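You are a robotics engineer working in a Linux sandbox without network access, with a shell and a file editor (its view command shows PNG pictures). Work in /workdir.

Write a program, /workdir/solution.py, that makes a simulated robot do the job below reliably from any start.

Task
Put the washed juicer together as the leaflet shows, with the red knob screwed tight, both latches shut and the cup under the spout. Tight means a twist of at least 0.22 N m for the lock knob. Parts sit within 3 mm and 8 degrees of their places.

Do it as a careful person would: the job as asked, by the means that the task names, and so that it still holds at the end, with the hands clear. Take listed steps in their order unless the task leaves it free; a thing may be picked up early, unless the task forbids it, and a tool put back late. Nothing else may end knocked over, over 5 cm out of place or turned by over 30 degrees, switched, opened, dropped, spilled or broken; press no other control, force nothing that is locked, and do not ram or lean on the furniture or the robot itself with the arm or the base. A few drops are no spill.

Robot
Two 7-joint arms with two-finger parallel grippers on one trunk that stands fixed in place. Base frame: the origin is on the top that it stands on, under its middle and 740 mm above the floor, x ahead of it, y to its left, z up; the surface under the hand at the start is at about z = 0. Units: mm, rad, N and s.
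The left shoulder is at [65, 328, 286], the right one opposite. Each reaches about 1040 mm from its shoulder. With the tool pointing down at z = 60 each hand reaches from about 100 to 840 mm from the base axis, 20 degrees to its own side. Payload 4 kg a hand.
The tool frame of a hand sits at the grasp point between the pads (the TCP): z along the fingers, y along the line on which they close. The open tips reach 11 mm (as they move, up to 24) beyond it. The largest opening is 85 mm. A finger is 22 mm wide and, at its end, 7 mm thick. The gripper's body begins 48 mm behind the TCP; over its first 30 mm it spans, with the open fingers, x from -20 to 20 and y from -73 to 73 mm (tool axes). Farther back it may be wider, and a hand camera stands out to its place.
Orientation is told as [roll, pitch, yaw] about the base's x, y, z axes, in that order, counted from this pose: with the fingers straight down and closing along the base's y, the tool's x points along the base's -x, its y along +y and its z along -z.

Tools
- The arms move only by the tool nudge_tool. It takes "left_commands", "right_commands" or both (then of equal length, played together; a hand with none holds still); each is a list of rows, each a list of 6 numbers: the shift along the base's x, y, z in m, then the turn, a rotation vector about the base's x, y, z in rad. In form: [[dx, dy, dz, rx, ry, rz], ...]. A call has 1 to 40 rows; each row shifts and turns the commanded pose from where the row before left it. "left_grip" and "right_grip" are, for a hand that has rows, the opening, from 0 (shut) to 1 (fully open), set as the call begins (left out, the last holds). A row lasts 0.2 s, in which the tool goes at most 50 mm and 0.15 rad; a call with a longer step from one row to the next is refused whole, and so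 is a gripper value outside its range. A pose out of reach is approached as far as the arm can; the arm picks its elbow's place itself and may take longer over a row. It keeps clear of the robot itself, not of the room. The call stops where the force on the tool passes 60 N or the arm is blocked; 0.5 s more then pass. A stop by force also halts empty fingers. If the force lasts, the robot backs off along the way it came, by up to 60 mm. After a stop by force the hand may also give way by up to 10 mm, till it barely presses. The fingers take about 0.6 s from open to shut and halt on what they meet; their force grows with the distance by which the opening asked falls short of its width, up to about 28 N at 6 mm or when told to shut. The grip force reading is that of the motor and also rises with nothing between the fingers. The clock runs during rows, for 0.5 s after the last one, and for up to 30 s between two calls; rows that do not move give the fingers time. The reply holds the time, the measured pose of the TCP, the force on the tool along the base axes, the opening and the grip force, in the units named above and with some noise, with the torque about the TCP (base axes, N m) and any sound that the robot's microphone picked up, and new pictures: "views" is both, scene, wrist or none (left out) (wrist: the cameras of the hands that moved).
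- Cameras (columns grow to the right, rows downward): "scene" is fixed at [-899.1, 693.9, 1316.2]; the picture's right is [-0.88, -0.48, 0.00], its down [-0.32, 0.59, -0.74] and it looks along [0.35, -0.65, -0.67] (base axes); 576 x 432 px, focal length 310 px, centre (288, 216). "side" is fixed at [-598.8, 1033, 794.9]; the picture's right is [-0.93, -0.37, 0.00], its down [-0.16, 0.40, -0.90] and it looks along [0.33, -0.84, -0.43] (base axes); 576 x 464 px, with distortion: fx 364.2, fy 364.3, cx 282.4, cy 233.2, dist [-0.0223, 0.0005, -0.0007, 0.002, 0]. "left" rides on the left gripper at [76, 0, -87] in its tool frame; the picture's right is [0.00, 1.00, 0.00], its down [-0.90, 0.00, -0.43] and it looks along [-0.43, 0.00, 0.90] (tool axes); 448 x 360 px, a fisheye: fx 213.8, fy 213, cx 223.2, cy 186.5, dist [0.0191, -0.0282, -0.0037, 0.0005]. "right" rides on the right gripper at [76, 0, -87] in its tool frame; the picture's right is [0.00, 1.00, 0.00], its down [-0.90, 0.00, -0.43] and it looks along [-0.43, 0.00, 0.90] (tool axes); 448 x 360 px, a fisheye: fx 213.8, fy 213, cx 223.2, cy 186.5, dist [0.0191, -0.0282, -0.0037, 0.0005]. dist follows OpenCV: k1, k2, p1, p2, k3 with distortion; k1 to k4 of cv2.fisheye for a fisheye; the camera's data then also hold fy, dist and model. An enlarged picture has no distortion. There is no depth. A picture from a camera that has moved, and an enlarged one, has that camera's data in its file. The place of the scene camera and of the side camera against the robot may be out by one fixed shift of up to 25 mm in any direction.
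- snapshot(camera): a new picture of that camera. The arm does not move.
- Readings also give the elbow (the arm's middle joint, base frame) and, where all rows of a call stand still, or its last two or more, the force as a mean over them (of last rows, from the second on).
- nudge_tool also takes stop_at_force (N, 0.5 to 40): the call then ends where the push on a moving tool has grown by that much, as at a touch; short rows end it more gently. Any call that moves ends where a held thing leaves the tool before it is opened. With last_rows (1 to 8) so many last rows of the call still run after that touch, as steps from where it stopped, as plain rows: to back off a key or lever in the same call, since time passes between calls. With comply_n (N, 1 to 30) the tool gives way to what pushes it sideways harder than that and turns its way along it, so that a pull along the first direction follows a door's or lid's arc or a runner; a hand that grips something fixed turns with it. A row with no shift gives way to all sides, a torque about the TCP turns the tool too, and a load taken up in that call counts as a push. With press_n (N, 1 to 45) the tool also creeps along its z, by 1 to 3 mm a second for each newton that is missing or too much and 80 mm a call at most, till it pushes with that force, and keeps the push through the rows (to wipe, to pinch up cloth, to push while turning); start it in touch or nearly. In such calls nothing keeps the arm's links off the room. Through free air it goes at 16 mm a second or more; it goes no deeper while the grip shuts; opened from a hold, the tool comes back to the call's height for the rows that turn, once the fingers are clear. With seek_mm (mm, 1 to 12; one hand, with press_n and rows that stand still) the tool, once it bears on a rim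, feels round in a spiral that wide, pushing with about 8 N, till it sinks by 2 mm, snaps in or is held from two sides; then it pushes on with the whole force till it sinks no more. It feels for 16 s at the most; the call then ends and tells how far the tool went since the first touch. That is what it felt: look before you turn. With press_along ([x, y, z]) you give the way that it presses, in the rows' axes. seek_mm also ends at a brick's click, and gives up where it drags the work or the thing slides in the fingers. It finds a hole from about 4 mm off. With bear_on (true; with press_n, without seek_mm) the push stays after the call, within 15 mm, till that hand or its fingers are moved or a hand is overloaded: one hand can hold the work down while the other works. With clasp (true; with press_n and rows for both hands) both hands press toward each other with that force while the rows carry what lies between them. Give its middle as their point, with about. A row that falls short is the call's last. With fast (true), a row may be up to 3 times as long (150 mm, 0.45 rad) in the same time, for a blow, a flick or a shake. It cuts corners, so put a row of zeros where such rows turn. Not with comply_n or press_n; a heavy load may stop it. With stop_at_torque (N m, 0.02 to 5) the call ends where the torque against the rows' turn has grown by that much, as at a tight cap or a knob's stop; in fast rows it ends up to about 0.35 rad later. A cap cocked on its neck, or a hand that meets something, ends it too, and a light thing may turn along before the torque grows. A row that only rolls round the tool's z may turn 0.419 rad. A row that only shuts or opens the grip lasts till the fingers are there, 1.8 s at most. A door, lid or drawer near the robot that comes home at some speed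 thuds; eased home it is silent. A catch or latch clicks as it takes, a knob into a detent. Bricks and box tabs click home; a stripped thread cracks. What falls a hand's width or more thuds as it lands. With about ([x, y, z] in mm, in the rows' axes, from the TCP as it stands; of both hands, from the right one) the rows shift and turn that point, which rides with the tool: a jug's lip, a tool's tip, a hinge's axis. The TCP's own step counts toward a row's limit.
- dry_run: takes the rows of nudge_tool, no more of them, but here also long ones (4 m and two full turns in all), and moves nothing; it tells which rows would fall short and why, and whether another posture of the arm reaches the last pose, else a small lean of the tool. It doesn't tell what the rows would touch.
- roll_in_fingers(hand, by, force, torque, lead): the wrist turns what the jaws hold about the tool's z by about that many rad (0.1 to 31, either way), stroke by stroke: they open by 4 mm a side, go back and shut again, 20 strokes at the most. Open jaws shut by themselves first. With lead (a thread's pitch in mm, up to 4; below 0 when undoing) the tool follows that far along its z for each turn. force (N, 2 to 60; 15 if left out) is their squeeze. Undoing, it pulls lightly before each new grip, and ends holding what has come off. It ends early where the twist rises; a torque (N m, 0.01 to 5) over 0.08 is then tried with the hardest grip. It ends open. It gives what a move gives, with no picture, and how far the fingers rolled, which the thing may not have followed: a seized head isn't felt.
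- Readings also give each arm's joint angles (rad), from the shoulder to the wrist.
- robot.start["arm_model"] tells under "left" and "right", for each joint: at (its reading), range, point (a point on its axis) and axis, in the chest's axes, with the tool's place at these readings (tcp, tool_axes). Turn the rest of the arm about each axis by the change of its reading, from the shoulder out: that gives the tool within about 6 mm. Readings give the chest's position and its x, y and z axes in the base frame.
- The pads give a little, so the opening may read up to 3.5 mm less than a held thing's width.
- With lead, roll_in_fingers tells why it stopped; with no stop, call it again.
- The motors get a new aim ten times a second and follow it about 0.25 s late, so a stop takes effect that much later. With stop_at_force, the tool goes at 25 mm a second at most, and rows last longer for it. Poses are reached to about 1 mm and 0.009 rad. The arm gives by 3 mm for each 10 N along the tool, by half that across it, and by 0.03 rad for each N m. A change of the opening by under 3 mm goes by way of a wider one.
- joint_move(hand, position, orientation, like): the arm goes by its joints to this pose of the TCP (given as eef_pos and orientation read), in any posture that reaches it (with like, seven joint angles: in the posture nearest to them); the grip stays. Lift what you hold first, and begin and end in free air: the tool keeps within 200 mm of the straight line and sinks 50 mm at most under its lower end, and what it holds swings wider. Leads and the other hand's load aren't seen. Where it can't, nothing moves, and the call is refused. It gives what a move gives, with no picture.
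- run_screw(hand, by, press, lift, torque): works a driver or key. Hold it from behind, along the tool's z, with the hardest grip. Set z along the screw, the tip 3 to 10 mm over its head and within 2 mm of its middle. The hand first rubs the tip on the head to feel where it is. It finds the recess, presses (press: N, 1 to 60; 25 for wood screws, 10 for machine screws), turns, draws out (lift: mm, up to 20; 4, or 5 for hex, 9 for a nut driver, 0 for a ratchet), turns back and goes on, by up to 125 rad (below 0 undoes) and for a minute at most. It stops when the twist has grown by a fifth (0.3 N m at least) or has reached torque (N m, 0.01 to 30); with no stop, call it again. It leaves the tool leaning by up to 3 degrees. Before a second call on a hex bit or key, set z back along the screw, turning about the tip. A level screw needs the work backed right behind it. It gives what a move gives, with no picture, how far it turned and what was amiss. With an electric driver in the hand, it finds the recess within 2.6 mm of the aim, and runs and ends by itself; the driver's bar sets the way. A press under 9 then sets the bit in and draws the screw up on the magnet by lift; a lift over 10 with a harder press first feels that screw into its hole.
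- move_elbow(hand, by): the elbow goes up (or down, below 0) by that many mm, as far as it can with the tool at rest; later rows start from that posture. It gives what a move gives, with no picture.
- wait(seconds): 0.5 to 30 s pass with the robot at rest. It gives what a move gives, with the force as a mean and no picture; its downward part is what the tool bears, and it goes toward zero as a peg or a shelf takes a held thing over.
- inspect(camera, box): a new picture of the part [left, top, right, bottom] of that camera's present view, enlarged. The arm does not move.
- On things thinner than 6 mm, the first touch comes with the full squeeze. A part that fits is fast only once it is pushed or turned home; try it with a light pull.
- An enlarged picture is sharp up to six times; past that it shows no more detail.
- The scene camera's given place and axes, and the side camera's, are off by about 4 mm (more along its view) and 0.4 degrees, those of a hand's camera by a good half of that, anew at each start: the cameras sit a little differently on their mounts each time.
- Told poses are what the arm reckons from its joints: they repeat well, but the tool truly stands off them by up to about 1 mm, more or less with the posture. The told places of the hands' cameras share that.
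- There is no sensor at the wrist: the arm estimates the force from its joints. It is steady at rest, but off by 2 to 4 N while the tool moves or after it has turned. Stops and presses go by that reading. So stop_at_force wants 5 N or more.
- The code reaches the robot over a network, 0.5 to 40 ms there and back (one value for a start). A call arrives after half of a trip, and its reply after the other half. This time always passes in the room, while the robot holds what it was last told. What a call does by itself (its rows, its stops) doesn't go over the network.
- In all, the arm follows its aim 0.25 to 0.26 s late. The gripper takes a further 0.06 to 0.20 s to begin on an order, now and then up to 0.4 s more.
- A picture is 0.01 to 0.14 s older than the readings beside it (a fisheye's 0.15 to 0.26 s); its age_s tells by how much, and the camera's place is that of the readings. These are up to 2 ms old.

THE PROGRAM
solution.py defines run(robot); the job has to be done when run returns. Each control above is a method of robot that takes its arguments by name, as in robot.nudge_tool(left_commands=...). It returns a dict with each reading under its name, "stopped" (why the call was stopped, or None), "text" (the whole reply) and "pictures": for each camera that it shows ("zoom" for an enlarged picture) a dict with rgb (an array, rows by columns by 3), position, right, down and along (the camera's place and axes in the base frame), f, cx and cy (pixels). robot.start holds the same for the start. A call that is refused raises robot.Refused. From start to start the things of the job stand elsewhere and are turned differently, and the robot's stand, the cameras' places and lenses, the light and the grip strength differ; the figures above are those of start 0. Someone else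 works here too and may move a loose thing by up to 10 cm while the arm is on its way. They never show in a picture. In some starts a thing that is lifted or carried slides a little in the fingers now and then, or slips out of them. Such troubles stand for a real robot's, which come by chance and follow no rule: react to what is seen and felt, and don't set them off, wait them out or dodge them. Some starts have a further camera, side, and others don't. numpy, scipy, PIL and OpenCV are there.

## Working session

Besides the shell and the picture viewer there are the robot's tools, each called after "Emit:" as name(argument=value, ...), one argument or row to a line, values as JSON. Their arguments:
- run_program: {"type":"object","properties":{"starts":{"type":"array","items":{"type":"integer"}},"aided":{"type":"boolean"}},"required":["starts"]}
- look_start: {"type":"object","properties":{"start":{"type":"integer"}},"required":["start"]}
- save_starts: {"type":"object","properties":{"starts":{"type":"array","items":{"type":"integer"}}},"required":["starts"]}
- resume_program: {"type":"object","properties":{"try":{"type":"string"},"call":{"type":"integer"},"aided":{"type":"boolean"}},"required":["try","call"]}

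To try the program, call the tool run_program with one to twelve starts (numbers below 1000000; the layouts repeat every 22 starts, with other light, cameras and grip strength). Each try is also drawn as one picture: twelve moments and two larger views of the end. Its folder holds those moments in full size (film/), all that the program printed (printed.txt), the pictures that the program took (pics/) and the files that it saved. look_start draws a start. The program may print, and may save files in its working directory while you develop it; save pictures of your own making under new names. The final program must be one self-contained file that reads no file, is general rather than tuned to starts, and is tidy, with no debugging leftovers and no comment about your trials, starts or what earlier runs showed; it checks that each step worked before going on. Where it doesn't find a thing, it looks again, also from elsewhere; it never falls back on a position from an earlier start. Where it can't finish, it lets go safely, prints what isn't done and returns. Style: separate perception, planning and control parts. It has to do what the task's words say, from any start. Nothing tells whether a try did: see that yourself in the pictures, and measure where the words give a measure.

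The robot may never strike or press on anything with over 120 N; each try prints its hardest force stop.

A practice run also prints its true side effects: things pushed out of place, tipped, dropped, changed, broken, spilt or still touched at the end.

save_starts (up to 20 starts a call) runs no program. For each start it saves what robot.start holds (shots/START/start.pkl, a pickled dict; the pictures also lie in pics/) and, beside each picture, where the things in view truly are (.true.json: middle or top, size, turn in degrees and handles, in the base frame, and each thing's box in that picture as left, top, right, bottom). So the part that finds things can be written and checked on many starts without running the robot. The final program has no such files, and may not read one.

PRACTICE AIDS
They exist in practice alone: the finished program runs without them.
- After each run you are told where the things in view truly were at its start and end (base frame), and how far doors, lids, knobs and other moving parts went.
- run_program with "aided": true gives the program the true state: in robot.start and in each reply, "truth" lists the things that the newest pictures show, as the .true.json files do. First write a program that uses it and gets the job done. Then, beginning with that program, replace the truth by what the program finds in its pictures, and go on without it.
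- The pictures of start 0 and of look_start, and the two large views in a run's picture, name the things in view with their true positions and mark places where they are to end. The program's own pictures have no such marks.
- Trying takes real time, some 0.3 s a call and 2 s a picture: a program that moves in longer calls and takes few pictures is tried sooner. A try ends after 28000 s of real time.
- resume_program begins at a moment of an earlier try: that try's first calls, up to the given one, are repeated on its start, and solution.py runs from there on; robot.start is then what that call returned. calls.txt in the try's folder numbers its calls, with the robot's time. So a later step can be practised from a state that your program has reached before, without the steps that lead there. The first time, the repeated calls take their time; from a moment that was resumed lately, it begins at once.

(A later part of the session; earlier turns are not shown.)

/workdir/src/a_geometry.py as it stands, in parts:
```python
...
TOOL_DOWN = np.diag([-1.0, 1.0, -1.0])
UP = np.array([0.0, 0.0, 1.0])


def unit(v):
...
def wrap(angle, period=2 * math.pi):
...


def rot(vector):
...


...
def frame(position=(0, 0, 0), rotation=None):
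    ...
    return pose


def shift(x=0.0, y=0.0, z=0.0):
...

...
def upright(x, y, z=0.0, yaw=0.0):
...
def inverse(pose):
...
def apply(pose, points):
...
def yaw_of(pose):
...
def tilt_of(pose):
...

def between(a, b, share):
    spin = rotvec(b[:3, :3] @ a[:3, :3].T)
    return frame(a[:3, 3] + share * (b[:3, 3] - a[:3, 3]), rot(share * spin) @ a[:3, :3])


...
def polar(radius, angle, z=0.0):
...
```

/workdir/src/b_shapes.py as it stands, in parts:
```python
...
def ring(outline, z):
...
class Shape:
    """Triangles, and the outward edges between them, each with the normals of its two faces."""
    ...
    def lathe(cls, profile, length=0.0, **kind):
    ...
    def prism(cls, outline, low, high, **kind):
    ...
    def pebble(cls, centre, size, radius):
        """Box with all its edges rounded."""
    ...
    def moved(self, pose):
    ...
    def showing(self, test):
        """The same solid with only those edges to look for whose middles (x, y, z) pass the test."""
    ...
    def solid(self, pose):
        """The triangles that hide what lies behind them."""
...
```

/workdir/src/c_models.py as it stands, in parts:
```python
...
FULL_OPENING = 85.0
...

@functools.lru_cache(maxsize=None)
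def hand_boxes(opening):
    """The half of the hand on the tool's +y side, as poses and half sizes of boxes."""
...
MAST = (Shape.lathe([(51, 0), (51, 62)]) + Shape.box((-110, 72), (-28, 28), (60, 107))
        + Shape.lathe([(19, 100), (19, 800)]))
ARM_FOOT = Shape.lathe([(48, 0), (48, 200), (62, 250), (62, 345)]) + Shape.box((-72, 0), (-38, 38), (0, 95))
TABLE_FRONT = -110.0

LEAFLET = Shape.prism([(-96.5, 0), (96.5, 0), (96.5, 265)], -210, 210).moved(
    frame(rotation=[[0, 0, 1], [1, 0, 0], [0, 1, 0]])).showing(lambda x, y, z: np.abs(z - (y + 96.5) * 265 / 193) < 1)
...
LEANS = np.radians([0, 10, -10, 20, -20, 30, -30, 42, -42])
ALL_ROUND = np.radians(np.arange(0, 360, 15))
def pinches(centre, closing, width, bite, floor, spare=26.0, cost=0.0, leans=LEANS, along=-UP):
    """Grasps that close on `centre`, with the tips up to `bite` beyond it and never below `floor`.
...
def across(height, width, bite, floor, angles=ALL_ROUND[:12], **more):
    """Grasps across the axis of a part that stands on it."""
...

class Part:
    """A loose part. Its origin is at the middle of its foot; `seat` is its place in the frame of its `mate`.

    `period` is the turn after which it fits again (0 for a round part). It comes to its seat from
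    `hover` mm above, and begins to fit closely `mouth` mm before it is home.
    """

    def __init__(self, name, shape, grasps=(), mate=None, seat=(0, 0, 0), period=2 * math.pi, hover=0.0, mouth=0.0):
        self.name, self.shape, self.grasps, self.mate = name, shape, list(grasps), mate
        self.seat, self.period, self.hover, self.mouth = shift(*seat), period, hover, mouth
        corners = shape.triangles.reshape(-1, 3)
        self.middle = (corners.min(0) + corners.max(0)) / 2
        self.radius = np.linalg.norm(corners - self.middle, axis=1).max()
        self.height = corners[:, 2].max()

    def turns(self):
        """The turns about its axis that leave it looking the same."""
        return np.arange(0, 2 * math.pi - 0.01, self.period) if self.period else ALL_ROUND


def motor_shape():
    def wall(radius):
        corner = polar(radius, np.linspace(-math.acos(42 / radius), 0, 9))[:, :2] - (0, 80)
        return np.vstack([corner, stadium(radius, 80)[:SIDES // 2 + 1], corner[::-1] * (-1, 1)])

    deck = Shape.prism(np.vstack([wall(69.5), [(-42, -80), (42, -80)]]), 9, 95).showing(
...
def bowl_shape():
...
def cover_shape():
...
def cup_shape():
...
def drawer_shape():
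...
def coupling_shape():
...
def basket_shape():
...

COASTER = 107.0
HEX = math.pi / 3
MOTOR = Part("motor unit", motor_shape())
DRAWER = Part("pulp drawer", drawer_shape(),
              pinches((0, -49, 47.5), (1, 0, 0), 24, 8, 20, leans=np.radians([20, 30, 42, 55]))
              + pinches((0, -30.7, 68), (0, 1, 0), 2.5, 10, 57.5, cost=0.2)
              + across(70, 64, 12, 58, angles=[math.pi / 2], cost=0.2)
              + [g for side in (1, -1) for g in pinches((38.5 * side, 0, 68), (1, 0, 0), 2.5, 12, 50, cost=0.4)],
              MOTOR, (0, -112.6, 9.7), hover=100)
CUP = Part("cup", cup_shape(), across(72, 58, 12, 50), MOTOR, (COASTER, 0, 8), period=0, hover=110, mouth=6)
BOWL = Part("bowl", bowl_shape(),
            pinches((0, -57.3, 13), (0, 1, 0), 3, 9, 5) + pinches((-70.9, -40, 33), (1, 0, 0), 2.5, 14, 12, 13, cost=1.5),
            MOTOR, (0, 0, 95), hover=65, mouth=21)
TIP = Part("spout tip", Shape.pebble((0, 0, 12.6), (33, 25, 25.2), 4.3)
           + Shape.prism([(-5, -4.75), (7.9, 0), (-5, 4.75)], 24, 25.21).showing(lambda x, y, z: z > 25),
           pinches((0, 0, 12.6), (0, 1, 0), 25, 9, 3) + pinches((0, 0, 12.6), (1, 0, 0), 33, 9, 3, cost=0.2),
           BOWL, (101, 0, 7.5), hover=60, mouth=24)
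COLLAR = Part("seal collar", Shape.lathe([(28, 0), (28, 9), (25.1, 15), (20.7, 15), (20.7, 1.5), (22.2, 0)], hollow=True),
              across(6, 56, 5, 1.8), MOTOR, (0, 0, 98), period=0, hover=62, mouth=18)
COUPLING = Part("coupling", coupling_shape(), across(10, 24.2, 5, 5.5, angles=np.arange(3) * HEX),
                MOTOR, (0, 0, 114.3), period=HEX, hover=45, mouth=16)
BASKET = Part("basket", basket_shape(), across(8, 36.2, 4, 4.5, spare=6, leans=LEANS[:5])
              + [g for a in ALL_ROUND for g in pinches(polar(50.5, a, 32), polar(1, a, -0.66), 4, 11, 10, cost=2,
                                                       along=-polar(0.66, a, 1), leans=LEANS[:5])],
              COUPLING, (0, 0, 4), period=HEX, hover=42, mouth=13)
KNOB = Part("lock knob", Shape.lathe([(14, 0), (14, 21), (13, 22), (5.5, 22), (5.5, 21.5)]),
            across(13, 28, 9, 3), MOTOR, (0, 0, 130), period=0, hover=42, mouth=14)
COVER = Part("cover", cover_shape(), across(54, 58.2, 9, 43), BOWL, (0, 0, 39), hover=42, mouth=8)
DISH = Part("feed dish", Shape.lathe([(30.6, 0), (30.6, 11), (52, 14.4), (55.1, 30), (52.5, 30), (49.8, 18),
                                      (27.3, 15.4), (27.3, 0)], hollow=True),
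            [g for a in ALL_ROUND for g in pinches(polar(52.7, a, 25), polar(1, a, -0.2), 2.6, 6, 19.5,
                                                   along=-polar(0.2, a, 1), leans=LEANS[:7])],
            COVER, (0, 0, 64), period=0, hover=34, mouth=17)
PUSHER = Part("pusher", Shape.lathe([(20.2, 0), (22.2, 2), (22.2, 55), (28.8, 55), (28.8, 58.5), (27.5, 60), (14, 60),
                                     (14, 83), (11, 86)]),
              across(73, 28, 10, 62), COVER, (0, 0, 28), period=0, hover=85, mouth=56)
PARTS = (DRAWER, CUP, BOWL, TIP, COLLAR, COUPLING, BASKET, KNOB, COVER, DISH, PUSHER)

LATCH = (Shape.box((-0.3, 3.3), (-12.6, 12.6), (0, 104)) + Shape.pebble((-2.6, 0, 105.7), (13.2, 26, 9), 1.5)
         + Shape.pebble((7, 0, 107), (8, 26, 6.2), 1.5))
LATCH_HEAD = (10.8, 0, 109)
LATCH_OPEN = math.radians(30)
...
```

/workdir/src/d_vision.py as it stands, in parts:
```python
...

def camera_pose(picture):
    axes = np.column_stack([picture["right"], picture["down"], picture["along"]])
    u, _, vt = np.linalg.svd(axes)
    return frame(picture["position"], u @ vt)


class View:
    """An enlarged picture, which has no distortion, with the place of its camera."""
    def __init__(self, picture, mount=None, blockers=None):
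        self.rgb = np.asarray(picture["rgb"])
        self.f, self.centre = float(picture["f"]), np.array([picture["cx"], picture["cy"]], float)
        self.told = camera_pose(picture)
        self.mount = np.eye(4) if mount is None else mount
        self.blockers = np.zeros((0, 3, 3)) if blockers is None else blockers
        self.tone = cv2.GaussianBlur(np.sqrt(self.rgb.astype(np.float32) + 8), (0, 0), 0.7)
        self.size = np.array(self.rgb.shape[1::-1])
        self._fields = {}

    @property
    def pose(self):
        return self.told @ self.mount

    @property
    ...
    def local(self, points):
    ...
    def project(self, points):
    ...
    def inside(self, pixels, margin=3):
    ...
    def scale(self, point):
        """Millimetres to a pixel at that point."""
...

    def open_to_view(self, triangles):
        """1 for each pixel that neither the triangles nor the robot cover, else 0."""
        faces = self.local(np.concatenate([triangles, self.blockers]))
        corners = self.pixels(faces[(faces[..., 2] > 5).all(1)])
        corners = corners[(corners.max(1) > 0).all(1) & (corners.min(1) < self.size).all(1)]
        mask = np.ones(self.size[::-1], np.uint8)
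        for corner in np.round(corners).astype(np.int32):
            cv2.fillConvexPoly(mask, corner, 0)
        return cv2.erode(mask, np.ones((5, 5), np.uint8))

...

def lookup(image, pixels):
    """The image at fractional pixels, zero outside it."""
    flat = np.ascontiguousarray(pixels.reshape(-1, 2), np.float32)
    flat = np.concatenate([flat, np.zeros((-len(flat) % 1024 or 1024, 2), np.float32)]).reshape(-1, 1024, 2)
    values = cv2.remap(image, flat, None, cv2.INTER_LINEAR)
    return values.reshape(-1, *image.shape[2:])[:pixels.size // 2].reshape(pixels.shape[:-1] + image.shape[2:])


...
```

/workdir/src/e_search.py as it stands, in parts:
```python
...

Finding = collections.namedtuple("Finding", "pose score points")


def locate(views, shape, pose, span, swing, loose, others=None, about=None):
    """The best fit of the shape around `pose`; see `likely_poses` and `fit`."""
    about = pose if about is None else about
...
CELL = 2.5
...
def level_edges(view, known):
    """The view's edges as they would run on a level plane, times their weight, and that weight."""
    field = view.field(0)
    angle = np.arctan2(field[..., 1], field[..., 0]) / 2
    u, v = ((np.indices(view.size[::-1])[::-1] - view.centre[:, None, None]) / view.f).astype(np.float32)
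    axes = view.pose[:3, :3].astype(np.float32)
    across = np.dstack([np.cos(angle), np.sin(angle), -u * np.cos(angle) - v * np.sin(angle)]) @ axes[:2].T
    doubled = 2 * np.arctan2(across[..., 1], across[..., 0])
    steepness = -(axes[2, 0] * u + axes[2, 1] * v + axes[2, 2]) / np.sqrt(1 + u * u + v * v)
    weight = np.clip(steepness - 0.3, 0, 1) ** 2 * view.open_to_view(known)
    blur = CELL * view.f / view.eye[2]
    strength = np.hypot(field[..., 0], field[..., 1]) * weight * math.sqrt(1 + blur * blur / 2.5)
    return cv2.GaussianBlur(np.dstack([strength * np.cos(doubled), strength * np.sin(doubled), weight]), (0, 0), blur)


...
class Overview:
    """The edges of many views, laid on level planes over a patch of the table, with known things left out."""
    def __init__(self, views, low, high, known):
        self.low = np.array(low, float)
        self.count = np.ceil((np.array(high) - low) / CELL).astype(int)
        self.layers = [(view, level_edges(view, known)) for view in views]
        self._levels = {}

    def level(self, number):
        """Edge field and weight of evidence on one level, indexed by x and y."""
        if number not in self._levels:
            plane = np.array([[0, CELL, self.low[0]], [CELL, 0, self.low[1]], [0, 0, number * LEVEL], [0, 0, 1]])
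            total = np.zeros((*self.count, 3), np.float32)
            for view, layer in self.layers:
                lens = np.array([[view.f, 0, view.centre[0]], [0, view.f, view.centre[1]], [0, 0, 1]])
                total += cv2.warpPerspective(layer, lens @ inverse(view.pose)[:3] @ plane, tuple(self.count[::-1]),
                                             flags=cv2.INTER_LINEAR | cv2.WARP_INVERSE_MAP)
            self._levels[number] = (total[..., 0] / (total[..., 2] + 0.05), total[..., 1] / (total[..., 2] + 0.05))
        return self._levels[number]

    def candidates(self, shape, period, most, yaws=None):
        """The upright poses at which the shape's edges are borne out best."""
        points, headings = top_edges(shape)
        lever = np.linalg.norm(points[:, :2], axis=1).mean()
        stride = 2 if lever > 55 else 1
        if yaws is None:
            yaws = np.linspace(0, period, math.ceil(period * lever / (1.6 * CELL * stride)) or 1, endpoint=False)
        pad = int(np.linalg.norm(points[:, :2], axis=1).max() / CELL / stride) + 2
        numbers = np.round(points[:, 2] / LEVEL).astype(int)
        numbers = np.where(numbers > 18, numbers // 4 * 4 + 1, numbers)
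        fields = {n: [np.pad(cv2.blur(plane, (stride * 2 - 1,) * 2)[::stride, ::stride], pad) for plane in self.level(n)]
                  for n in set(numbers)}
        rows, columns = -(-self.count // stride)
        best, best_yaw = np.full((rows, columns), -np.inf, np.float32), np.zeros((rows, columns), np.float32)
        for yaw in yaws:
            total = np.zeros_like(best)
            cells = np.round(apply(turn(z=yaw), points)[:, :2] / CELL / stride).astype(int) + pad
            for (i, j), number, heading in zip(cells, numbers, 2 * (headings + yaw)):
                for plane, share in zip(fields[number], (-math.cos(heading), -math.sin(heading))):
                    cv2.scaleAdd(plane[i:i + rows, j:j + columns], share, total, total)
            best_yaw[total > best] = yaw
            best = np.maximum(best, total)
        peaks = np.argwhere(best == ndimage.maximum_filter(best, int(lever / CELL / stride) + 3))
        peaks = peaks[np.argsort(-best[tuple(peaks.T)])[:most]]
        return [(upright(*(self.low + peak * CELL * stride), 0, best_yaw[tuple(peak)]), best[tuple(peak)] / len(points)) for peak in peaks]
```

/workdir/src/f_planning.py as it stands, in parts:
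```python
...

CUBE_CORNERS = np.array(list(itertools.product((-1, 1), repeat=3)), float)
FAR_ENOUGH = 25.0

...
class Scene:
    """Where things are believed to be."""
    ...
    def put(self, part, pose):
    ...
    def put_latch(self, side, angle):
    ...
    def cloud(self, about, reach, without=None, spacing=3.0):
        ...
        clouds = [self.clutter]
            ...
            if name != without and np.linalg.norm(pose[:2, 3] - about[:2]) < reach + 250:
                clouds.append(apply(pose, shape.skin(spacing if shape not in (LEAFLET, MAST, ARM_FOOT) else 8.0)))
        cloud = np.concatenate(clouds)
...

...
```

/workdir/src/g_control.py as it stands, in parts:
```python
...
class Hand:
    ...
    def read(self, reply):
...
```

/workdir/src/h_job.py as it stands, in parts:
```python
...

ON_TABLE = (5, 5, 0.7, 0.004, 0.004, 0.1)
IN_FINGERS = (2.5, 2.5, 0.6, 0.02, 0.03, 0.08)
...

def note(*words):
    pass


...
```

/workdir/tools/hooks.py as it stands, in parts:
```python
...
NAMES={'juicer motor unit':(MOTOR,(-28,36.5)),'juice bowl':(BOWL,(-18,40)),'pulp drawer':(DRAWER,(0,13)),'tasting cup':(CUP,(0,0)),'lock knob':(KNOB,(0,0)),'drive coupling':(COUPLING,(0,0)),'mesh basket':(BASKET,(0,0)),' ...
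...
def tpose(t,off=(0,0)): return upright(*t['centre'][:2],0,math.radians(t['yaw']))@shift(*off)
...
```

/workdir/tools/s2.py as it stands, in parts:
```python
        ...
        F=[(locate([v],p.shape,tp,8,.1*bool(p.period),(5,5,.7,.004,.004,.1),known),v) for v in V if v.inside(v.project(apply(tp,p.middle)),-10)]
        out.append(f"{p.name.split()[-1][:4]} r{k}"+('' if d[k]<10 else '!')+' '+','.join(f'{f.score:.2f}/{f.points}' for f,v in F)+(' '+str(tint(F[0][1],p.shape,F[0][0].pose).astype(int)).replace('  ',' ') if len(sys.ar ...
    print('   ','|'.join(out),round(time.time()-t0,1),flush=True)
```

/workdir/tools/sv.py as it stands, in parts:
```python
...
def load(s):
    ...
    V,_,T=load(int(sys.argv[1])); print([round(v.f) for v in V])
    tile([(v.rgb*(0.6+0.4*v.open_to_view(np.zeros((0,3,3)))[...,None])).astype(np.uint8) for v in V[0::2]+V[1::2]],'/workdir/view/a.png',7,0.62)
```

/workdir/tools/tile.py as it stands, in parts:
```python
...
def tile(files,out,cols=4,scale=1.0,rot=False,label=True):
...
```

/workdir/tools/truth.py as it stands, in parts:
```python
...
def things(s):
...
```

```bash
cd /workdir && python3 - <<'E'
p='src/d_vision.py'; s=open(p).read()
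s=s.replace('''        self.tone = cv2.GaussianBlur(np.sqrt(self.rgb.astype(np.float32) + 8), (0, 0), 0.7)
        self.size = np.array(self.rgb.shape[1::-1])
        self._fields = {}
''','''        self.size = np.array(self.rgb.shape[1::-1])

    @property
    @functools.lru_cache(maxsize=6)
    def tone(self):
        return cv2.GaussianBlur(np.sqrt(self.rgb.astype(np.float32) + 8), (0, 0), 0.7)
''')
i=s.index('    def open_to_view'); j=s.index('def lookup')
s=s[:i]+'''    def covered(self, triangles):
        """1 for each pixel that any of the triangles covers, else 0."""
        faces = self.local(triangles)
        corners = self.pixels(faces[(faces[..., 2] > 5).all(1)])
        corners = corners[(corners.max(1) > 0).all(1) & (corners.min(1) < self.size).all(1)]
        mask = np.zeros(self.size[::-1], np.uint8)
        for corner in np.round(corners).astype(np.int32):
            cv2.fillConvexPoly(mask, corner, 1)
        return mask

    def tint(self, triangles):
        """How much redder than green, and how much greener than blue, the triangles look; None if unseen."""
        pixels = self.rgb[cv2.erode(self.covered(triangles), None) > self.covered(self.blockers)]
        if len(pixels) < 30:
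            return None
        colour = np.median(pixels, axis=0)
        return -np.diff(colour) / (colour.sum() + 10)

    @functools.lru_cache(maxsize=14)
    def field(self, blur):
        """Edge direction as a doubled angle, with a length of 1 on a clear edge and 0 on a plain face."""
        if blur:
            return cv2.GaussianBlur(self.field(0), (0, 0), blur) * math.sqrt(1 + blur * blur / 2.5)
        gx, gy = (cv2.Sobel(self.tone, cv2.CV_32F, *order, scale=1 / 8) for order in ((1, 0), (0, 1)))
        xx, yy, xy = (gx * gx).mean(2), (gy * gy).mean(2), (gx * gy).mean(2)
        return np.dstack([xx - yy, 2 * xy]) / (xx + yy + FAINT_EDGE ** 2)[..., None]


'''+s[j:]
s=s.replace('''

def camera_pose(picture):''','''
FAINT_EDGE = 0.07


def camera_pose(picture):''')
open(p,'w').write(s)

p='src/e_search.py'; s=open(p).read()
s=s.replace("** 2 * view.open_to_view(known)","** 2 * (1 - cv2.dilate(view.covered(np.concatenate([known, view.blockers])), None, iterations=3))")
s=s.replace("@functools.lru_cache(maxsize=None)\ndef top_edges","@functools.lru_cache(maxsize=20)\ndef top_edges")
s+='''

def recognise(views, part, start, others, span=8.0):
    """Fits the part around `start` in each view by itself, as cameras may disagree, and pools what they tell."""
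    swing = 0.25 if part.radius < 60 else 0.06
    moves, weights, total = [], [], 0
    for view in views:
        if view.inside(view.project(apply(start, part.middle)), -0.3 * part.radius / view.scale(start[:3, 3])):
            found = locate([view], part.shape, start, span, swing * bool(part.period), part.looseness(ON_TABLE), others)
            tint = None if part.tint is None else view.tint(part.shape.solid(found.pose))
            unlike = 0.0 if tint is None else 1 - math.exp(-(np.linalg.norm(tint - part.tint) / 0.17) ** 2)
            moves.append([*found.pose[:2, 3], wrap(yaw_of(found.pose) - yaw_of(start))])
            weights.append(found.score * found.points * (1 - 0.45 * unlike))
            total += found.points
    if not sum(weights):
        return Finding(start, 0.0, total)
    x, y, change = np.average(moves, 0, weights)
    return Finding(upright(x, y, 0, yaw_of(start) + change), sum(weights) / (total + 10), total)


def footprint(shape, pose):
    return cv2.convexHull(apply(pose, shape.triangles.reshape(-1, 3))[:, :2].astype(np.float32))


def sightings(overview, part, things, yaws=None):
    """Where the part may stand among the things already known, the likeliest first."""
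    solids = np.concatenate([shape.solid(pose) for shape, pose in things])
    taken = [footprint(shape, pose) for shape, pose in things if shape not in (LATCH, MOTOR.shape)]
    out = []
    for start, _ in overview.candidates(part.shape, part.period, 20, yaws):
        middle = apply(start, part.middle)
        if len(out) < 6 and all(cv2.pointPolygonTest(outline, middle[:2].tolist(), True) < -10 for outline in taken):
            near = np.linalg.norm(solids[:, 0, :2] - middle[:2], axis=1) < part.radius + 330
            out.append(recognise(overview.views, part, start, solids[near]))
    return sorted(out, key=lambda finding: -finding.score)
'''
s=s.replace("        self.low = np.array(low, float)\n","        self.views, self.low = views, np.array(low, float)\n")
s=s.replace('''Finding = collections.namedtuple("Finding", "pose score points")
''','''Finding = collections.namedtuple("Finding", "pose score points")
ON_TABLE = (5, 5, 0.7, 0.004, 0.004, 0.1)
IN_FINGERS = (2.5, 2.5, 0.6, 0.02, 0.03, 0.08)
SEATED = (1.5, 1.5, 2.0, 0.02, 0.02, 0.05)
''')
open(p,'w').write(s)

p='src/c_models.py'; s=open(p).read()
s=s.replace('''    `hover` mm above, and begins to fit closely `mouth` mm before it is home.
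    """

    def __init__(self, name, shape, grasps=(), mate=None, seat=(0, 0, 0), period=2 * math.pi, hover=0.0, mouth=0.0):
        self.name, self.shape, self.grasps, self.mate = name, shape, list(grasps), mate
''','''    `hover` mm above, and begins to fit closely `mouth` mm before it is home. For `tint` see View.tint.
    """

    def __init__(self, name, shape, grasps=(), mate=None, seat=(0, 0, 0), period=2 * math.pi, hover=0.0, mouth=0.0,
                 tint=GREY):
        self.name, self.shape, self.grasps, self.mate, self.tint = name, shape, list(grasps), mate, tint
''')
s=s.replace('''else ALL_ROUND


def motor_shape''','''else ALL_ROUND

    def looseness(self, loose):
        """The given leeway for a fit, less the turn about a round part's axis."""
        return np.multiply(loose, (1, 1, 1, 1, 1, bool(self.period)))


def motor_shape''')
s=s.replace('''class Part:''','''GREY, GREEN, RED, ORANGE = (0.005, 0.02), (-0.11, 0.15), (0.33, 0.02), (0.32, 0.1)


class Part:''')
s=s.replace("hover=100)","hover=100, tint=GREEN)").replace("hover=110, mouth=6)","hover=110, mouth=6, tint=None)").replace("hover=65, mouth=21)","hover=65, mouth=21, tint=GREEN)").replace("hover=62, mouth=18)","hover=62, mouth=18, tint=ORANGE)").replace("hover=42, mouth=14)","hover=42, mouth=14, tint=RED)").replace("hover=34, mouth=17)","hover=34, mouth=17, tint=GREEN)").replace("hover=42, mouth=8)","hover=42, mouth=8, tint=None)")
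i=s.index('LEAFLET = '); j=s.index('Grasp = ')
s=s[:i]+s[j:]
s=s.replace('''
LATCH = (''','''LEAFLET = Part("leaflet", Shape.prism([(-96.5, 0), (96.5, 0), (96.5, 265)], -210, 210)
               .moved(frame(rotation=[[0, 0, 1], [1, 0, 0], [0, 1, 0]]))
               .showing(lambda x, y, z: np.abs(z - (y + 96.5) * 265 / 193) < 1), tint=None)

LATCH = (''')
s=s.replace("TABLE_FRONT = -110.0\n\n","TABLE_FRONT = -110.0\n\n")
open(p,'w').write(s)
p='src/f_planning.py'; s=open(p).read()
s=s.replace("(LEAFLET, MAST, ARM_FOOT)","(LEAFLET.shape, MAST, ARM_FOOT)"); open(p,'w').write(s)
p='src/h_job.py'; s=open(p).read()
i=s.index('ON_TABLE = '); j=s.index('def note'); s=s[:i].rstrip('\n')+'\n\n\n'+s[j:]; open(p,'w').write(s)
E
sed -i 's/(LEAFLET,/(LEAFLET.shape,/g' tools/common.py tools/hooks.py
sed -i 's/v.rgb\*(0.6+0.4\*v.open_to_view(np.zeros((0,3,3)))\[...,None\])/v.rgb*(1-0.4*v.covered(v.blockers)[...,None])/' tools/sv.py
cat > tools/s3.py <<'E'
from sv import *
import resource
TN={p.name:(n,o) for n,(p,o) in NAMES.items()}
for s in eval(sys.argv[1]):
    V,arms,T=load(s); sc=Scene(arms); t0=time.time(); out=[]
    for group in ((MOTOR,BOWL,DISH,BASKET),(LEAFLET,),(COVER,DRAWER,COLLAR,KNOB,PUSHER),(CUP,COUPLING,TIP)):
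        O=None; O=Overview(V,(-120,-1150),(780,950),np.concatenate([sh.solid(p) for sh,p in sc.things.values()]))
        for p in group:
            if p is LEAFLET:
                F=sightings(O,p,sc.things.values(),np.radians(np.arange(-110,-69,1.5))); out.append('leaf '+','.join(f'{f.score:.2f}@{f.pose[0,3]:.0f}' for f in F))
                for k,f in enumerate(F[:2]): sc.things[f'leaflet {k}']=(p.shape,f.pose)
                continue
            F=sightings(O,p,sc.things.values()); n,off=TN[p.name]; tp=tpose(T[n],off)
            d=[np.linalg.norm(f.pose[:2,3]-tp[:2,3]) for f in F]; good=[f for f,x in zip(F,d) if x<12]; bad=[f for f,x in zip(F,d) if x>=12]
            y=math.degrees(wrap(yaw_of(F[0].pose)-yaw_of(tp),p.period)) if p.period else 0
            out.append(f"{p.name.split()[-1][:4]} "+(f"{good[0].score*100:.0f}" if good else '--')+f"/{bad[0].score*100 if bad else 0:.0f}"+(f' d{d[0]:.0f}' if d[0]>4 else '')+(f' y{y:.0f}' if abs(y)>4 else ''))
            sc.put(p,F[0].pose)
            if p is MOTOR:
                for sd in(1,-1): sc.put_latch(sd,LATCH_OPEN)
    print(s,'|'.join(out),round(time.time()-t0),resource.getrusage(0).ru_maxrss>>10,flush=True)
E
cd tools; export OMP_NUM_THREADS=1 OPENBLAS_NUM_THREADS=1; (timeout 560 python3 s3.py "range(33,38)" > /tmp/o1 2>&1 &  timeout 560 python3 s3.py "range(38,44)" > /tmp/o2 2>&1; wait); cat /tmp/o1 /tmp/o2 | cut -c1-400
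```

```text
33 unit 85/51|bowl 71/47|dish 82/43|bask 83/38 y-6|leaf 0.85@651,0.77@649,0.66@587,0.46@323,0.40@586,0.38@324|cove 80/54|draw 70/31|coll 79/22|knob 72/32|push 75/51|cup 81/38|coup 74/29 d4|tip 62/51 d5 29 257
34 unit 81/50 d4|bowl 82/55|dish 80/44|bask 84/44 d4 y-9|leaf 0.85@651,0.83@642,0.63@324,0.62@587,0.48@322,0.39@588|cove 80/57|draw 68/33|coll 84/23|knob 69/34|push 76/58|cup 72/38|coup 74/28|tip 86/62 28 261
35 unit 82/54 d4|bowl 75/48|dish 74/39|bask 79/44|leaf 0.77@653,0.76@648,0.66@588,0.51@324,0.00@760,0.00@755|cove 74/40|draw 61/33 d7|coll 84/19|knob 67/32 d6|push 79/55|cup 77/31 d6|coup 72/33|tip 61/61 d4 26 262
36 unit 86/51|bowl 78/45|dish 75/45|bask 76/47 y23|leaf 0.88@650,0.79@646,0.62@322,0.58@326,0.47@323,0.44@327|cove 67/45|draw 67/33|coll 84/22|knob 72/33|push 74/61|cup 77/36|coup 67/29 y7|tip 73/60 28 263
37 unit 75/41|bowl 85/48|dish 79/43|bask 83/35|leaf 0.90@598,0.84@591,0.63@418,0.49@303,0.47@419,0.47@252|cove 77/44|draw 67/43 d6|coll 82/21 d7|knob 76/34 d7|push 78/47|cup 76/39 d5|coup 68/27|tip 73/58 d7 27 263
38 unit 84/47|bowl 85/51|dish 84/41|bask 84/39|leaf 0.90@644,0.89@646,0.56@322,0.53@314,0.48@373,0.45@375|cove 70/41|draw 66/31|coll 87/19|knob 77/33|push 71/51|cup 81/37|coup 74/31|tip 63/56 27 256
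39 unit 84/43|bowl 81/48|dish 76/39 d5|bask 78/40 d6|leaf 0.86@644,0.78@642,0.60@322,0.57@321,0.56@438,0.47@320|cove 72/42 d6|draw 63/32 d4|coll 80/27 d6|knob 77/33 d4|push 78/63 d5|cup 77/34|coup 75/32 d5|tip 74/51 d5 27 260
40 unit 85/37|bowl 79/52|dish 76/38|bask 81/43|leaf 0.90@595,0.90@599,0.54@301,0.52@417,0.49@255,0.41@306|cove 78/45|draw 69/31 d4|coll 81/25|knob --/36 d124|push 71/57|cup 74/40 d5|coup --/27 d849|tip 77/44 26 261
41 unit 83/45|bowl 77/48|dish 74/38|bask 70/44 d6 y5|leaf 0.86@646,0.83@649,0.54@323,0.53@319,0.46@324,0.43@410|cove 64/30|draw 59/29|coll 83/19|knob 70/34 d5|push 70/57|cup 83/37|coup 74/33|tip 68/57 26 263
42 unit 86/52 d6|bowl 84/50 d7|dish 83/42 d5|bask 84/37 d7 y5|leaf 0.90@651,0.89@646,0.59@322,0.51@326,0.49@318,0.48@376|cove 75/42|draw 72/29 d6|coll 81/18 d5|knob 67/32 d6|push 74/53 d6|cup 82/37 d4|coup 74/30 d6|tip 63/38 d5 28 263
43 unit 84/37|bowl 85/36|dish 72/42|bask 74/44|leaf 0.83@652,0.68@650,0.51@281,0.42@385,0.42@478,0.38@321|cove 69/39|draw --/41 d1591 y-111|coll 83/21|knob 76/31|push 67/57|cup 80/36|coup 70/31 y6|tip 72/48 25 264
```

```bash
cd /workdir/tools; cat > /tmp/t.py <<'E'
import sys; sys.path.insert(0,'/workdir/tools')
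from sv import *
ims=[]
for s,X in ((40,(81,-43,11)),(35,(217,-193,13)),(38,(68,-71,13)),(33,(114,94,13))):
    V,arms,T=load(s); sc=Scene(arms); known=np.concatenate([sh.solid(p) for sh,p in sc.things.values()])
    for v in V:
        p=v.project(np.array(X,float))
        if v.inside(p,-5):
            im=(v.rgb*(1-0.35*v.covered(np.concatenate([known,v.blockers]))[...,None]*np.array([1,1,0]))).astype(np.uint8)
            ims.append(cv2.resize(cv2.getRectSubPix(im,(100,100),tuple(map(float,p))),(300,300),interpolation=cv2.INTER_CUBIC))
tile(ims,'/workdir/view/a.png',4,1)
E
python3 /tmp/t.py
```

```text
(no output)
```

View /workdir/view/a.png

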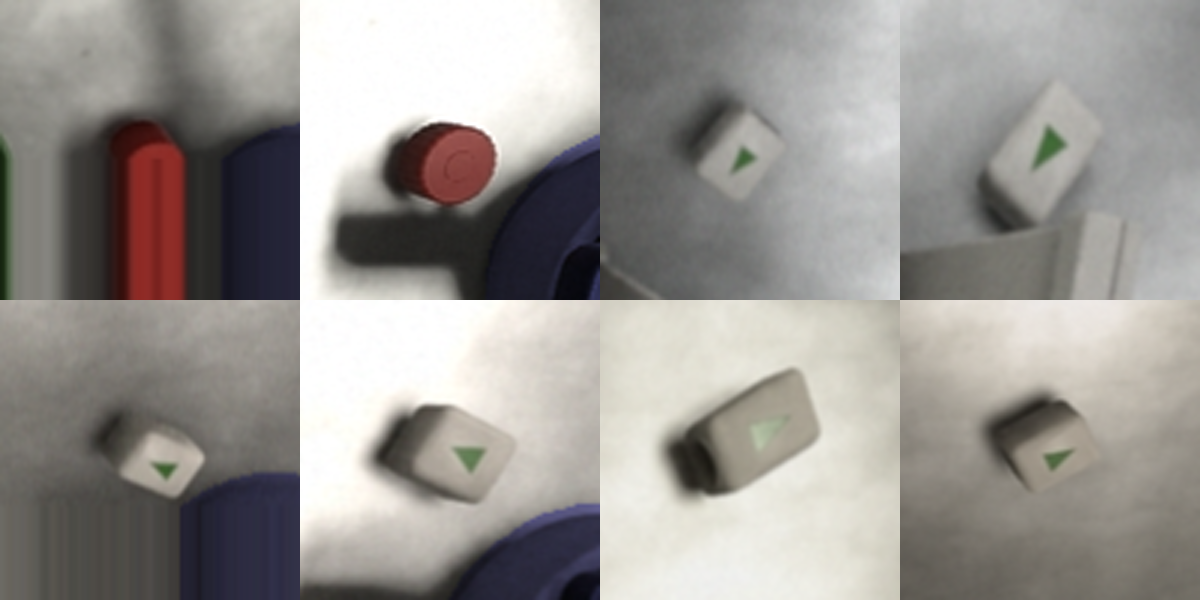

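```bash
cd /workdir && python3 - <<'E'
p='src/c_models.py'; s=open(p).read()
i=s.index('class Part:'); j=s.index('    def turns(self)')
s=s[:i]+'''class Part:
    """A loose part. Its origin is at the middle of its foot; `seat` is its place in the frame of its `mate`.

    period: the turn after which it fits again, 0 for a round part
    hover, mouth: from how high it comes to its seat, and how far from home it begins to fit closely
    play: how far it may stay out of its seat along x, y and z if it is not home
    push: the force that presses it home
    squeeze: by how much the fingers close past its width
    tint, badge: its colour (see View.tint), and the piece that has it, if that is not the whole
    """

    def __init__(self, name, shape, grasps=(), mate=None, seat=(0, 0, 0), period=2 * math.pi, hover=0.0, mouth=0.0,
                 play=(0.8, 0.8, 5), push=12.0, squeeze=FULL_OPENING, tint=GREY, badge=None):
        self.name, self.shape, self.grasps, self.mate = name, shape, list(grasps), mate
        self.seat, self.period, self.hover, self.mouth = shift(*seat), period, hover, mouth
        self.play, self.push, self.squeeze = np.array(play, float), push, squeeze
        self.tint, self.badge = tint, badge or shape
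        corners = shape.triangles.reshape(-1, 3)
        self.middle = (corners.min(0) + corners.max(0)) / 2
        self.radius = np.linalg.norm(corners - self.middle, axis=1).max()
        self.height = corners[:, 2].max()
        self.box = self.middle + CUBE_CORNERS * (corners.max(0) - self.middle)

'''+s[j:]
i=s.index('    def looseness'); j=s.index('\n\ndef motor_shape')
s=s[:i].rstrip()+'\n'+s[j:]
i=s.index('COASTER = '); j=s.index('LEAFLET = ')
s=s[:i]+'''COASTER = 107.0
HEX = math.pi / 3
ARROW = Shape.prism([(-5, -4.75), (7.9, 0), (-5, 4.75)], 24, 25.21).showing(lambda x, y, z: z > 25)
MOTOR = Part("motor unit", motor_shape())
DRAWER = Part("pulp drawer", drawer_shape(),
              pinches((0, -49, 47.5), (1, 0, 0), 24, 8, 20, leans=np.radians([20, 30, 42, 55]))
              + pinches((0, -30.7, 68), (0, 1, 0), 2.5, 10, 57.5, cost=0.2)
              + across(70, 64, 12, 58, angles=[math.pi / 2], cost=0.2)
              + [g for side in (1, -1) for g in pinches((38.5 * side, 0, 68), (1, 0, 0), 2.5, 12, 50, cost=0.4)],
              MOTOR, (0, -112.6, 9.7), hover=100, play=(1.5, 5, 0.5), push=8, tint=GREEN)
CUP = Part("cup", cup_shape(), across(72, 58, 12, 50), MOTOR, (COASTER, 0, 8), period=0, hover=110, mouth=6,
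           play=(4, 4, 0.5), push=0, squeeze=2.5, tint=None)
BOWL = Part("bowl", bowl_shape(),
            pinches((0, -57.3, 13), (0, 1, 0), 3, 9, 5) + pinches((-70.9, -40, 33), (1, 0, 0), 2.5, 14, 12, 13, cost=1.5),
            MOTOR, (0, 0, 95), hover=65, mouth=21, tint=GREEN)
TIP = Part("spout tip", Shape.pebble((0, 0, 12.6), (33, 25, 25.2), 4.3) + ARROW,
           pinches((0, 0, 12.6), (0, 1, 0), 25, 9, 3) + pinches((0, 0, 12.6), (1, 0, 0), 33, 9, 3, cost=0.2),
           BOWL, (101, 0, 7.5), hover=60, mouth=24, play=(5, 0.8, 0.8), tint=GREEN, badge=ARROW)
COLLAR = Part("seal collar", Shape.lathe([(28, 0), (28, 9), (25.1, 15), (20.7, 15), (20.7, 1.5), (22.2, 0)], hollow=True),
              across(6, 56, 5, 1.8), MOTOR, (0, 0, 98), period=0, hover=62, mouth=18, tint=ORANGE)
COUPLING = Part("coupling", coupling_shape(), across(10, 24.2, 5, 5.5, angles=np.arange(3) * HEX),
                MOTOR, (0, 0, 114.3), period=HEX, hover=45, mouth=16)
BASKET = Part("basket", basket_shape(), across(8, 36.2, 4, 4.5, spare=6, leans=LEANS[:5])
              + [g for a in ALL_ROUND for g in pinches(polar(50.5, a, 32), polar(1, a, -0.66), 4, 11, 10, cost=2,
                                                       along=-polar(0.66, a, 1), leans=LEANS[:5])],
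              COUPLING, (0, 0, 4), period=HEX, hover=42, mouth=13, push=0)
KNOB = Part("lock knob", Shape.lathe([(14, 0), (14, 21), (13, 22), (5.5, 22), (5.5, 21.5)]),
            across(13, 28, 9, 3), MOTOR, (0, 0, 130), period=0, hover=42, mouth=14, push=5, tint=RED)
COVER = Part("cover", cover_shape(), across(54, 58.2, 9, 43, angles=np.radians([75, 90, 105])),
             BOWL, (0, 0, 39), hover=42, mouth=8, tint=None)
DISH = Part("feed dish", Shape.lathe([(30.6, 0), (30.6, 11), (52, 14.4), (55.1, 30), (52.5, 30), (49.8, 18),
                                      (27.3, 15.4), (27.3, 0)], hollow=True),
            [g for a in ALL_ROUND for g in pinches(polar(52.7, a, 25), polar(1, a, -0.2), 2.6, 6, 19.5,
                                                   along=-polar(0.2, a, 1), leans=LEANS[:7])],
            COVER, (0, 0, 64), period=0, hover=34, mouth=17, push=0, tint=GREEN)
PUSHER = Part("pusher", Shape.lathe([(20.2, 0), (22.2, 2), (22.2, 55), (28.8, 55), (28.8, 58.5), (27.5, 60), (14, 60),
                                     (14, 83), (11, 86)]),
              across(73, 28, 10, 62), COVER, (0, 0, 28), period=0, hover=85, mouth=56, push=8)
PARTS = (DRAWER, CUP, BOWL, TIP, COLLAR, COUPLING, BASKET, KNOB, COVER, DISH, PUSHER)
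'''+s[j:]
open(p,'w').write(s)

p='src/a_geometry.py'; s=open(p).read()
s=s.replace("UP = np.array([0.0, 0.0, 1.0])\n","UP = np.array([0.0, 0.0, 1.0])\nCUBE_CORNERS = np.array(list(itertools.product((-1, 1), repeat=3)), float)\n")
s=s.replace('''def between(a, b, share):''','''def slid(before, after):
    """`before`, shifted and turned on the table as far as `after` is."""
    return frame((*after[:2, 3], before[2, 3]), rot(UP * yaw_of(after @ inverse(before))) @ before[:3, :3])


def between(a, b, share):''')
open(p,'w').write(s)
p='src/f_planning.py'; s=open(p).read()
s=s.replace("CUBE_CORNERS = np.array(list(itertools.product((-1, 1), repeat=3)), float)\n",""); open(p,'w').write(s)

p='src/d_vision.py'; s=open(p).read()
s=s.replace('''        pixels = self.rgb[cv2.erode(self.covered(triangles), None) > self.covered(self.blockers)]
        if len(pixels) < 30:
            return None
        colour = np.median(pixels, axis=0)
''','''        depth = cv2.distanceTransform(self.covered(triangles), cv2.DIST_L2, 3) * (1 - self.covered(self.blockers))
        if not depth.any():
            return None
        colour = np.median(self.rgb[depth > min(2, 0.6 * depth.max())], axis=0)
''')
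open(p,'w').write(s)

p='src/e_search.py'; s=open(p).read()
s=s.replace("self._levels[number] = (total[..., 0] / (total[..., 2] + 0.05), total[..., 1] / (total[..., 2] + 0.05))\n        return self._levels[number]",
 "self._levels[number] = np.moveaxis(total[..., :2] / (total[..., 2:] + 0.05), -1, 0).astype(np.float16, order=\"C\")\n        return self._levels[number].astype(np.float32)")
s=s.replace('"""Edge field and weight of evidence on one level, indexed by x and y."""','"""The two halves of the edge field on one level, each indexed by x and y."""')
i=s.index('def recognise(')
s=s[:i].rstrip('\n')+'''

    def clutter(self, known):
        """Points on low things that no known footprint accounts for."""
        busy = (cv2.blur((np.hypot(*self.level(1)) > 0.5).astype(np.float32), (5, 5)) > 0.45).astype(np.uint8)
        explained = np.zeros_like(busy)
        for outline in known:
            cv2.fillConvexPoly(explained, ((outline - self.low) / CELL).astype(np.int32)[..., ::-1].copy(), 1)
        busy[cv2.dilate(explained, None, iterations=9) > 0] = 0
        spots = self.low + 2 * CELL * np.argwhere(busy[::2, ::2])
        return np.concatenate([ring(spots, z) for z in (4, 14, 24)])


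SURE, LIKELY = 0.7, 0.52


def locate_resting(view, part, pose, span, others):
    """The best fit of a part that may have slid and turned on the table; a wrong colour lowers its score."""
    turns = bool(part.period) or math.sin(tilt_of(pose)) > 0.3
    swing = min(span * 1.3 / part.radius, 0.3) if turns else 0
    found = locate([view], part.shape, pose, span, swing, np.multiply(ON_TABLE, (1, 1, 1, 1, 1, turns)), others, shift(*pose[:3, 3]))
    tint = None if part.tint is None else view.tint(part.badge.solid(found.pose))
    unlike = 0.0 if tint is None else 1 - math.exp(-(np.linalg.norm(tint - part.tint) / 0.17) ** 2)
    return found._replace(score=found.score * (1 - 0.45 * unlike))


def recognise(views, part, start, others):
    """Fits the part around `start` in each view by itself, as cameras may disagree, and pools what they tell."""
    middle = apply(start, part.middle)
    findings = [locate_resting(view, part, start, 9, others) for view in views
                if view.inside(view.project(middle), -0.3 * part.radius / view.scale(middle))]
    weights, points = [f.score * f.points for f in findings], sum(f.points for f in findings)
    if not sum(weights):
        return Finding(start, 0.0, points)
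    x, y, change = np.average([(*f.pose[:2, 3], yaw_of(f.pose @ inverse(start))) for f in findings], 0, weights)
    return Finding(frame((x, y, start[2, 3]), rot(UP * change) @ start[:3, :3]), sum(weights) / (points + 10), points)


def footprint(shape, pose):
    return cv2.convexHull(apply(pose, shape.triangles.reshape(-1, 3))[:, :2].astype(np.float32))


def search(overview, part, things, yaws=None):
    """The likeliest place of the part among the things already known, or None."""
    solids = np.concatenate([shape.solid(pose) for shape, pose in things])
    taken = [footprint(shape, pose) for shape, pose in things if shape not in (LATCH, MOTOR.shape, MAST)]
    best, tries = Finding(None, LIKELY, 0), 6 if part.radius > 70 else 16
    for start in overview.candidates(part.shape, part.period, 40, yaws):
        middle = apply(start, part.middle)
        if tries and best.score < SURE and all(cv2.pointPolygonTest(outline, middle[:2].tolist(), True) < -10 for outline in taken):
            near = np.linalg.norm(solids[:, 0, :2] - middle[:2], axis=1) < part.radius + 330
            best = max(best, recognise(overview.views, part, start, solids[near]), key=lambda finding: finding.score)
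            tries -= 1
    return None if best.pose is None else best
'''
s=s.replace("return [(upright(*(self.low + peak * CELL * stride), 0, best_yaw[tuple(peak)]), best[tuple(peak)] / len(points)) for peak in peaks]","return [upright(*(self.low + peak * CELL * stride), 0, best_yaw[tuple(peak)]) for peak in peaks]")
open(p,'w').write(s)
E
cat > tools/s3.py <<'E'
from sv import *
import resource,e_search
TN={p.name:(n,o) for n,(p,o) in NAMES.items()}
LOG=[]; _r=e_search.recognise
def rec(*a):
    f=_r(*a); LOG.append(f); return f
e_search.recognise=rec; e_search.SURE=2
ims=[]
for s in eval(sys.argv[1]):
    V,arms,T=load(s); sc=Scene(arms); t0=time.time(); out=[]
    def over(): return Overview(V,(-120,-1150),(780,950),np.concatenate([sh.solid(p) for sh,p in sc.things.values()]))
    for group in ((MOTOR,BOWL,DISH,BASKET),(LEAFLET,),(COVER,DRAWER,COLLAR,KNOB,PUSHER),(CUP,COUPLING,TIP)):
        O=None; O=over()
        for p in group:
            LOG.clear()
            if p is LEAFLET:
                for k in range(2): sc.things[f'leaflet {k}']=(p.shape,search(O,p,sc.things.values(),np.radians(np.arange(-110,-69,1.5))).pose)
                continue
            B=search(O,p,sc.things.values()); n,off=TN[p.name]; tp=tpose(T[n],off); F=LOG
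            d=[np.linalg.norm(f.pose[:2,3]-tp[:2,3]) for f in F]; good=[f.score for f,x in zip(F,d) if x<12]; bad=[f.score for f,x in zip(F,d) if x>=12]
            y=math.degrees(wrap(yaw_of(B.pose)-yaw_of(tp),p.period)) if p.period and B else 0
            out.append(f"{p.name.split()[-1][:4]} {max(good+[0])*100:.0f}/{max(bad+[0])*100:.0f}"+(f' r{np.argmin(d)}' if np.argmin(d)>3 else '')+(f' y{y:.0f}' if abs(y)>4 else ''))
            if B: sc.put(p,B.pose)
            if p is MOTOR:
                for sd in(1,-1): sc.put_latch(sd,LATCH_OPEN)
    O=None; O=over(); K=[footprint(*t) for t in sc.things.values()]; C=O.clutter(K)
    im=cv2.cvtColor(np.uint8(np.clip(np.hypot(*O.level(1))*150,0,255)),cv2.COLOR_GRAY2RGB)
    for c in ((C[:,:2]-O.low)/CELL).astype(int): im[c[0]:c[0]+2,c[1]:c[1]+2]=(255,0,0)
    for k in K: cv2.polylines(im,[((k-O.low)/CELL).astype(np.int32)[...,::-1].copy()],True,(0,255,0))
    cv2.imwrite(f'/tmp/cl{s}.png',im[...,::-1])
    print(s,'|'.join(out),round(time.time()-t0),resource.getrusage(0).ru_maxrss>>10,flush=True)
E
cd tools; export OMP_NUM_THREADS=1 OPENBLAS_NUM_THREADS=1; (timeout 560 python3 s3.py "range(33,38)" > /tmp/o1 2>&1 &  timeout 560 python3 s3.py "range(38,44)" > /tmp/o2 2>&1; wait); cat /tmp/o1 /tmp/o2 | cut -c1-400; python3 tile.py /workdir/view/a.png 2 0.9 /tmp/cl3[3578].png /tmp/cl4[03].png
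```

```text
33 unit 85/51|bowl 71/47|dish 82/43|bask 84/67|cove 79/54|draw 70/32|coll 78/22|knob 72/32 r4|push 75/51|cup 81/38|coup 74/36|tip 44/39 42 234
34 unit 81/50|bowl 82/55|dish 80/43|bask 84/44 y-6|cove 81/58|draw 68/32|coll 84/23|knob 69/34|push 76/58|cup 72/41|coup 77/39|tip 75/45 47 237
35 unit 82/54|bowl 75/48|dish 74/39|bask 79/44 y-4|cove 74/40|draw 61/33|coll 84/19|knob 67/32|push 79/55|cup 77/35|coup 72/34|tip 60/44 45 238
36 unit 85/50|bowl 78/44|dish 75/45|bask 76/47 y26|cove 67/44|draw 67/30|coll 85/26|knob 72/33|push 74/61|cup 77/40|coup 67/39 y7|tip 60/39 54 239
37 unit 76/46|bowl 85/46|dish 79/43|bask 83/37|cove 77/44|draw 67/43|coll 81/22|knob 76/34|push 78/47|cup 76/39|coup 68/32|tip 71/46 53 239
38 unit 83/47|bowl 85/51|dish 84/41|bask 84/44|cove 70/40|draw 66/31|coll 86/33|knob 77/33|push 71/51|cup 81/37|coup 74/41|tip 70/42 40 233
39 unit 84/43|bowl 81/48|dish 76/40|bask 77/47 y10|cove 72/42|draw 63/32|coll 81/27|knob 77/33|push 78/63|cup 77/34|coup 75/35|tip 72/40 44 233
40 unit 86/37|bowl 79/52|dish 77/46|bask 81/66|cove 78/45|draw 69/31|coll 80/25|knob 66/36 r6|push 71/57|cup 74/40|coup 75/36|tip 67/49 49 238
41 unit 83/47|bowl 75/48|dish 74/38|bask 68/42|cove 64/32|draw 60/30|coll 82/36|knob 69/34|push 70/57|cup 83/37|coup 74/34|tip 66/39 58 238
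42 unit 85/52|bowl 84/49|dish 83/42|bask 85/47|cove 75/42|draw 71/29|coll 82/21|knob 68/32|push 74/53|cup 82/37|coup 75/44|tip 61/49 56 238
43 unit 84/38|bowl 85/37|dish 72/42|bask 75/43|cove 69/41|draw 0/40 r5|coll 83/39|knob 76/39|push 67/57|cup 80/42|coup 70/41 y6|tip 68/40 43 241
```

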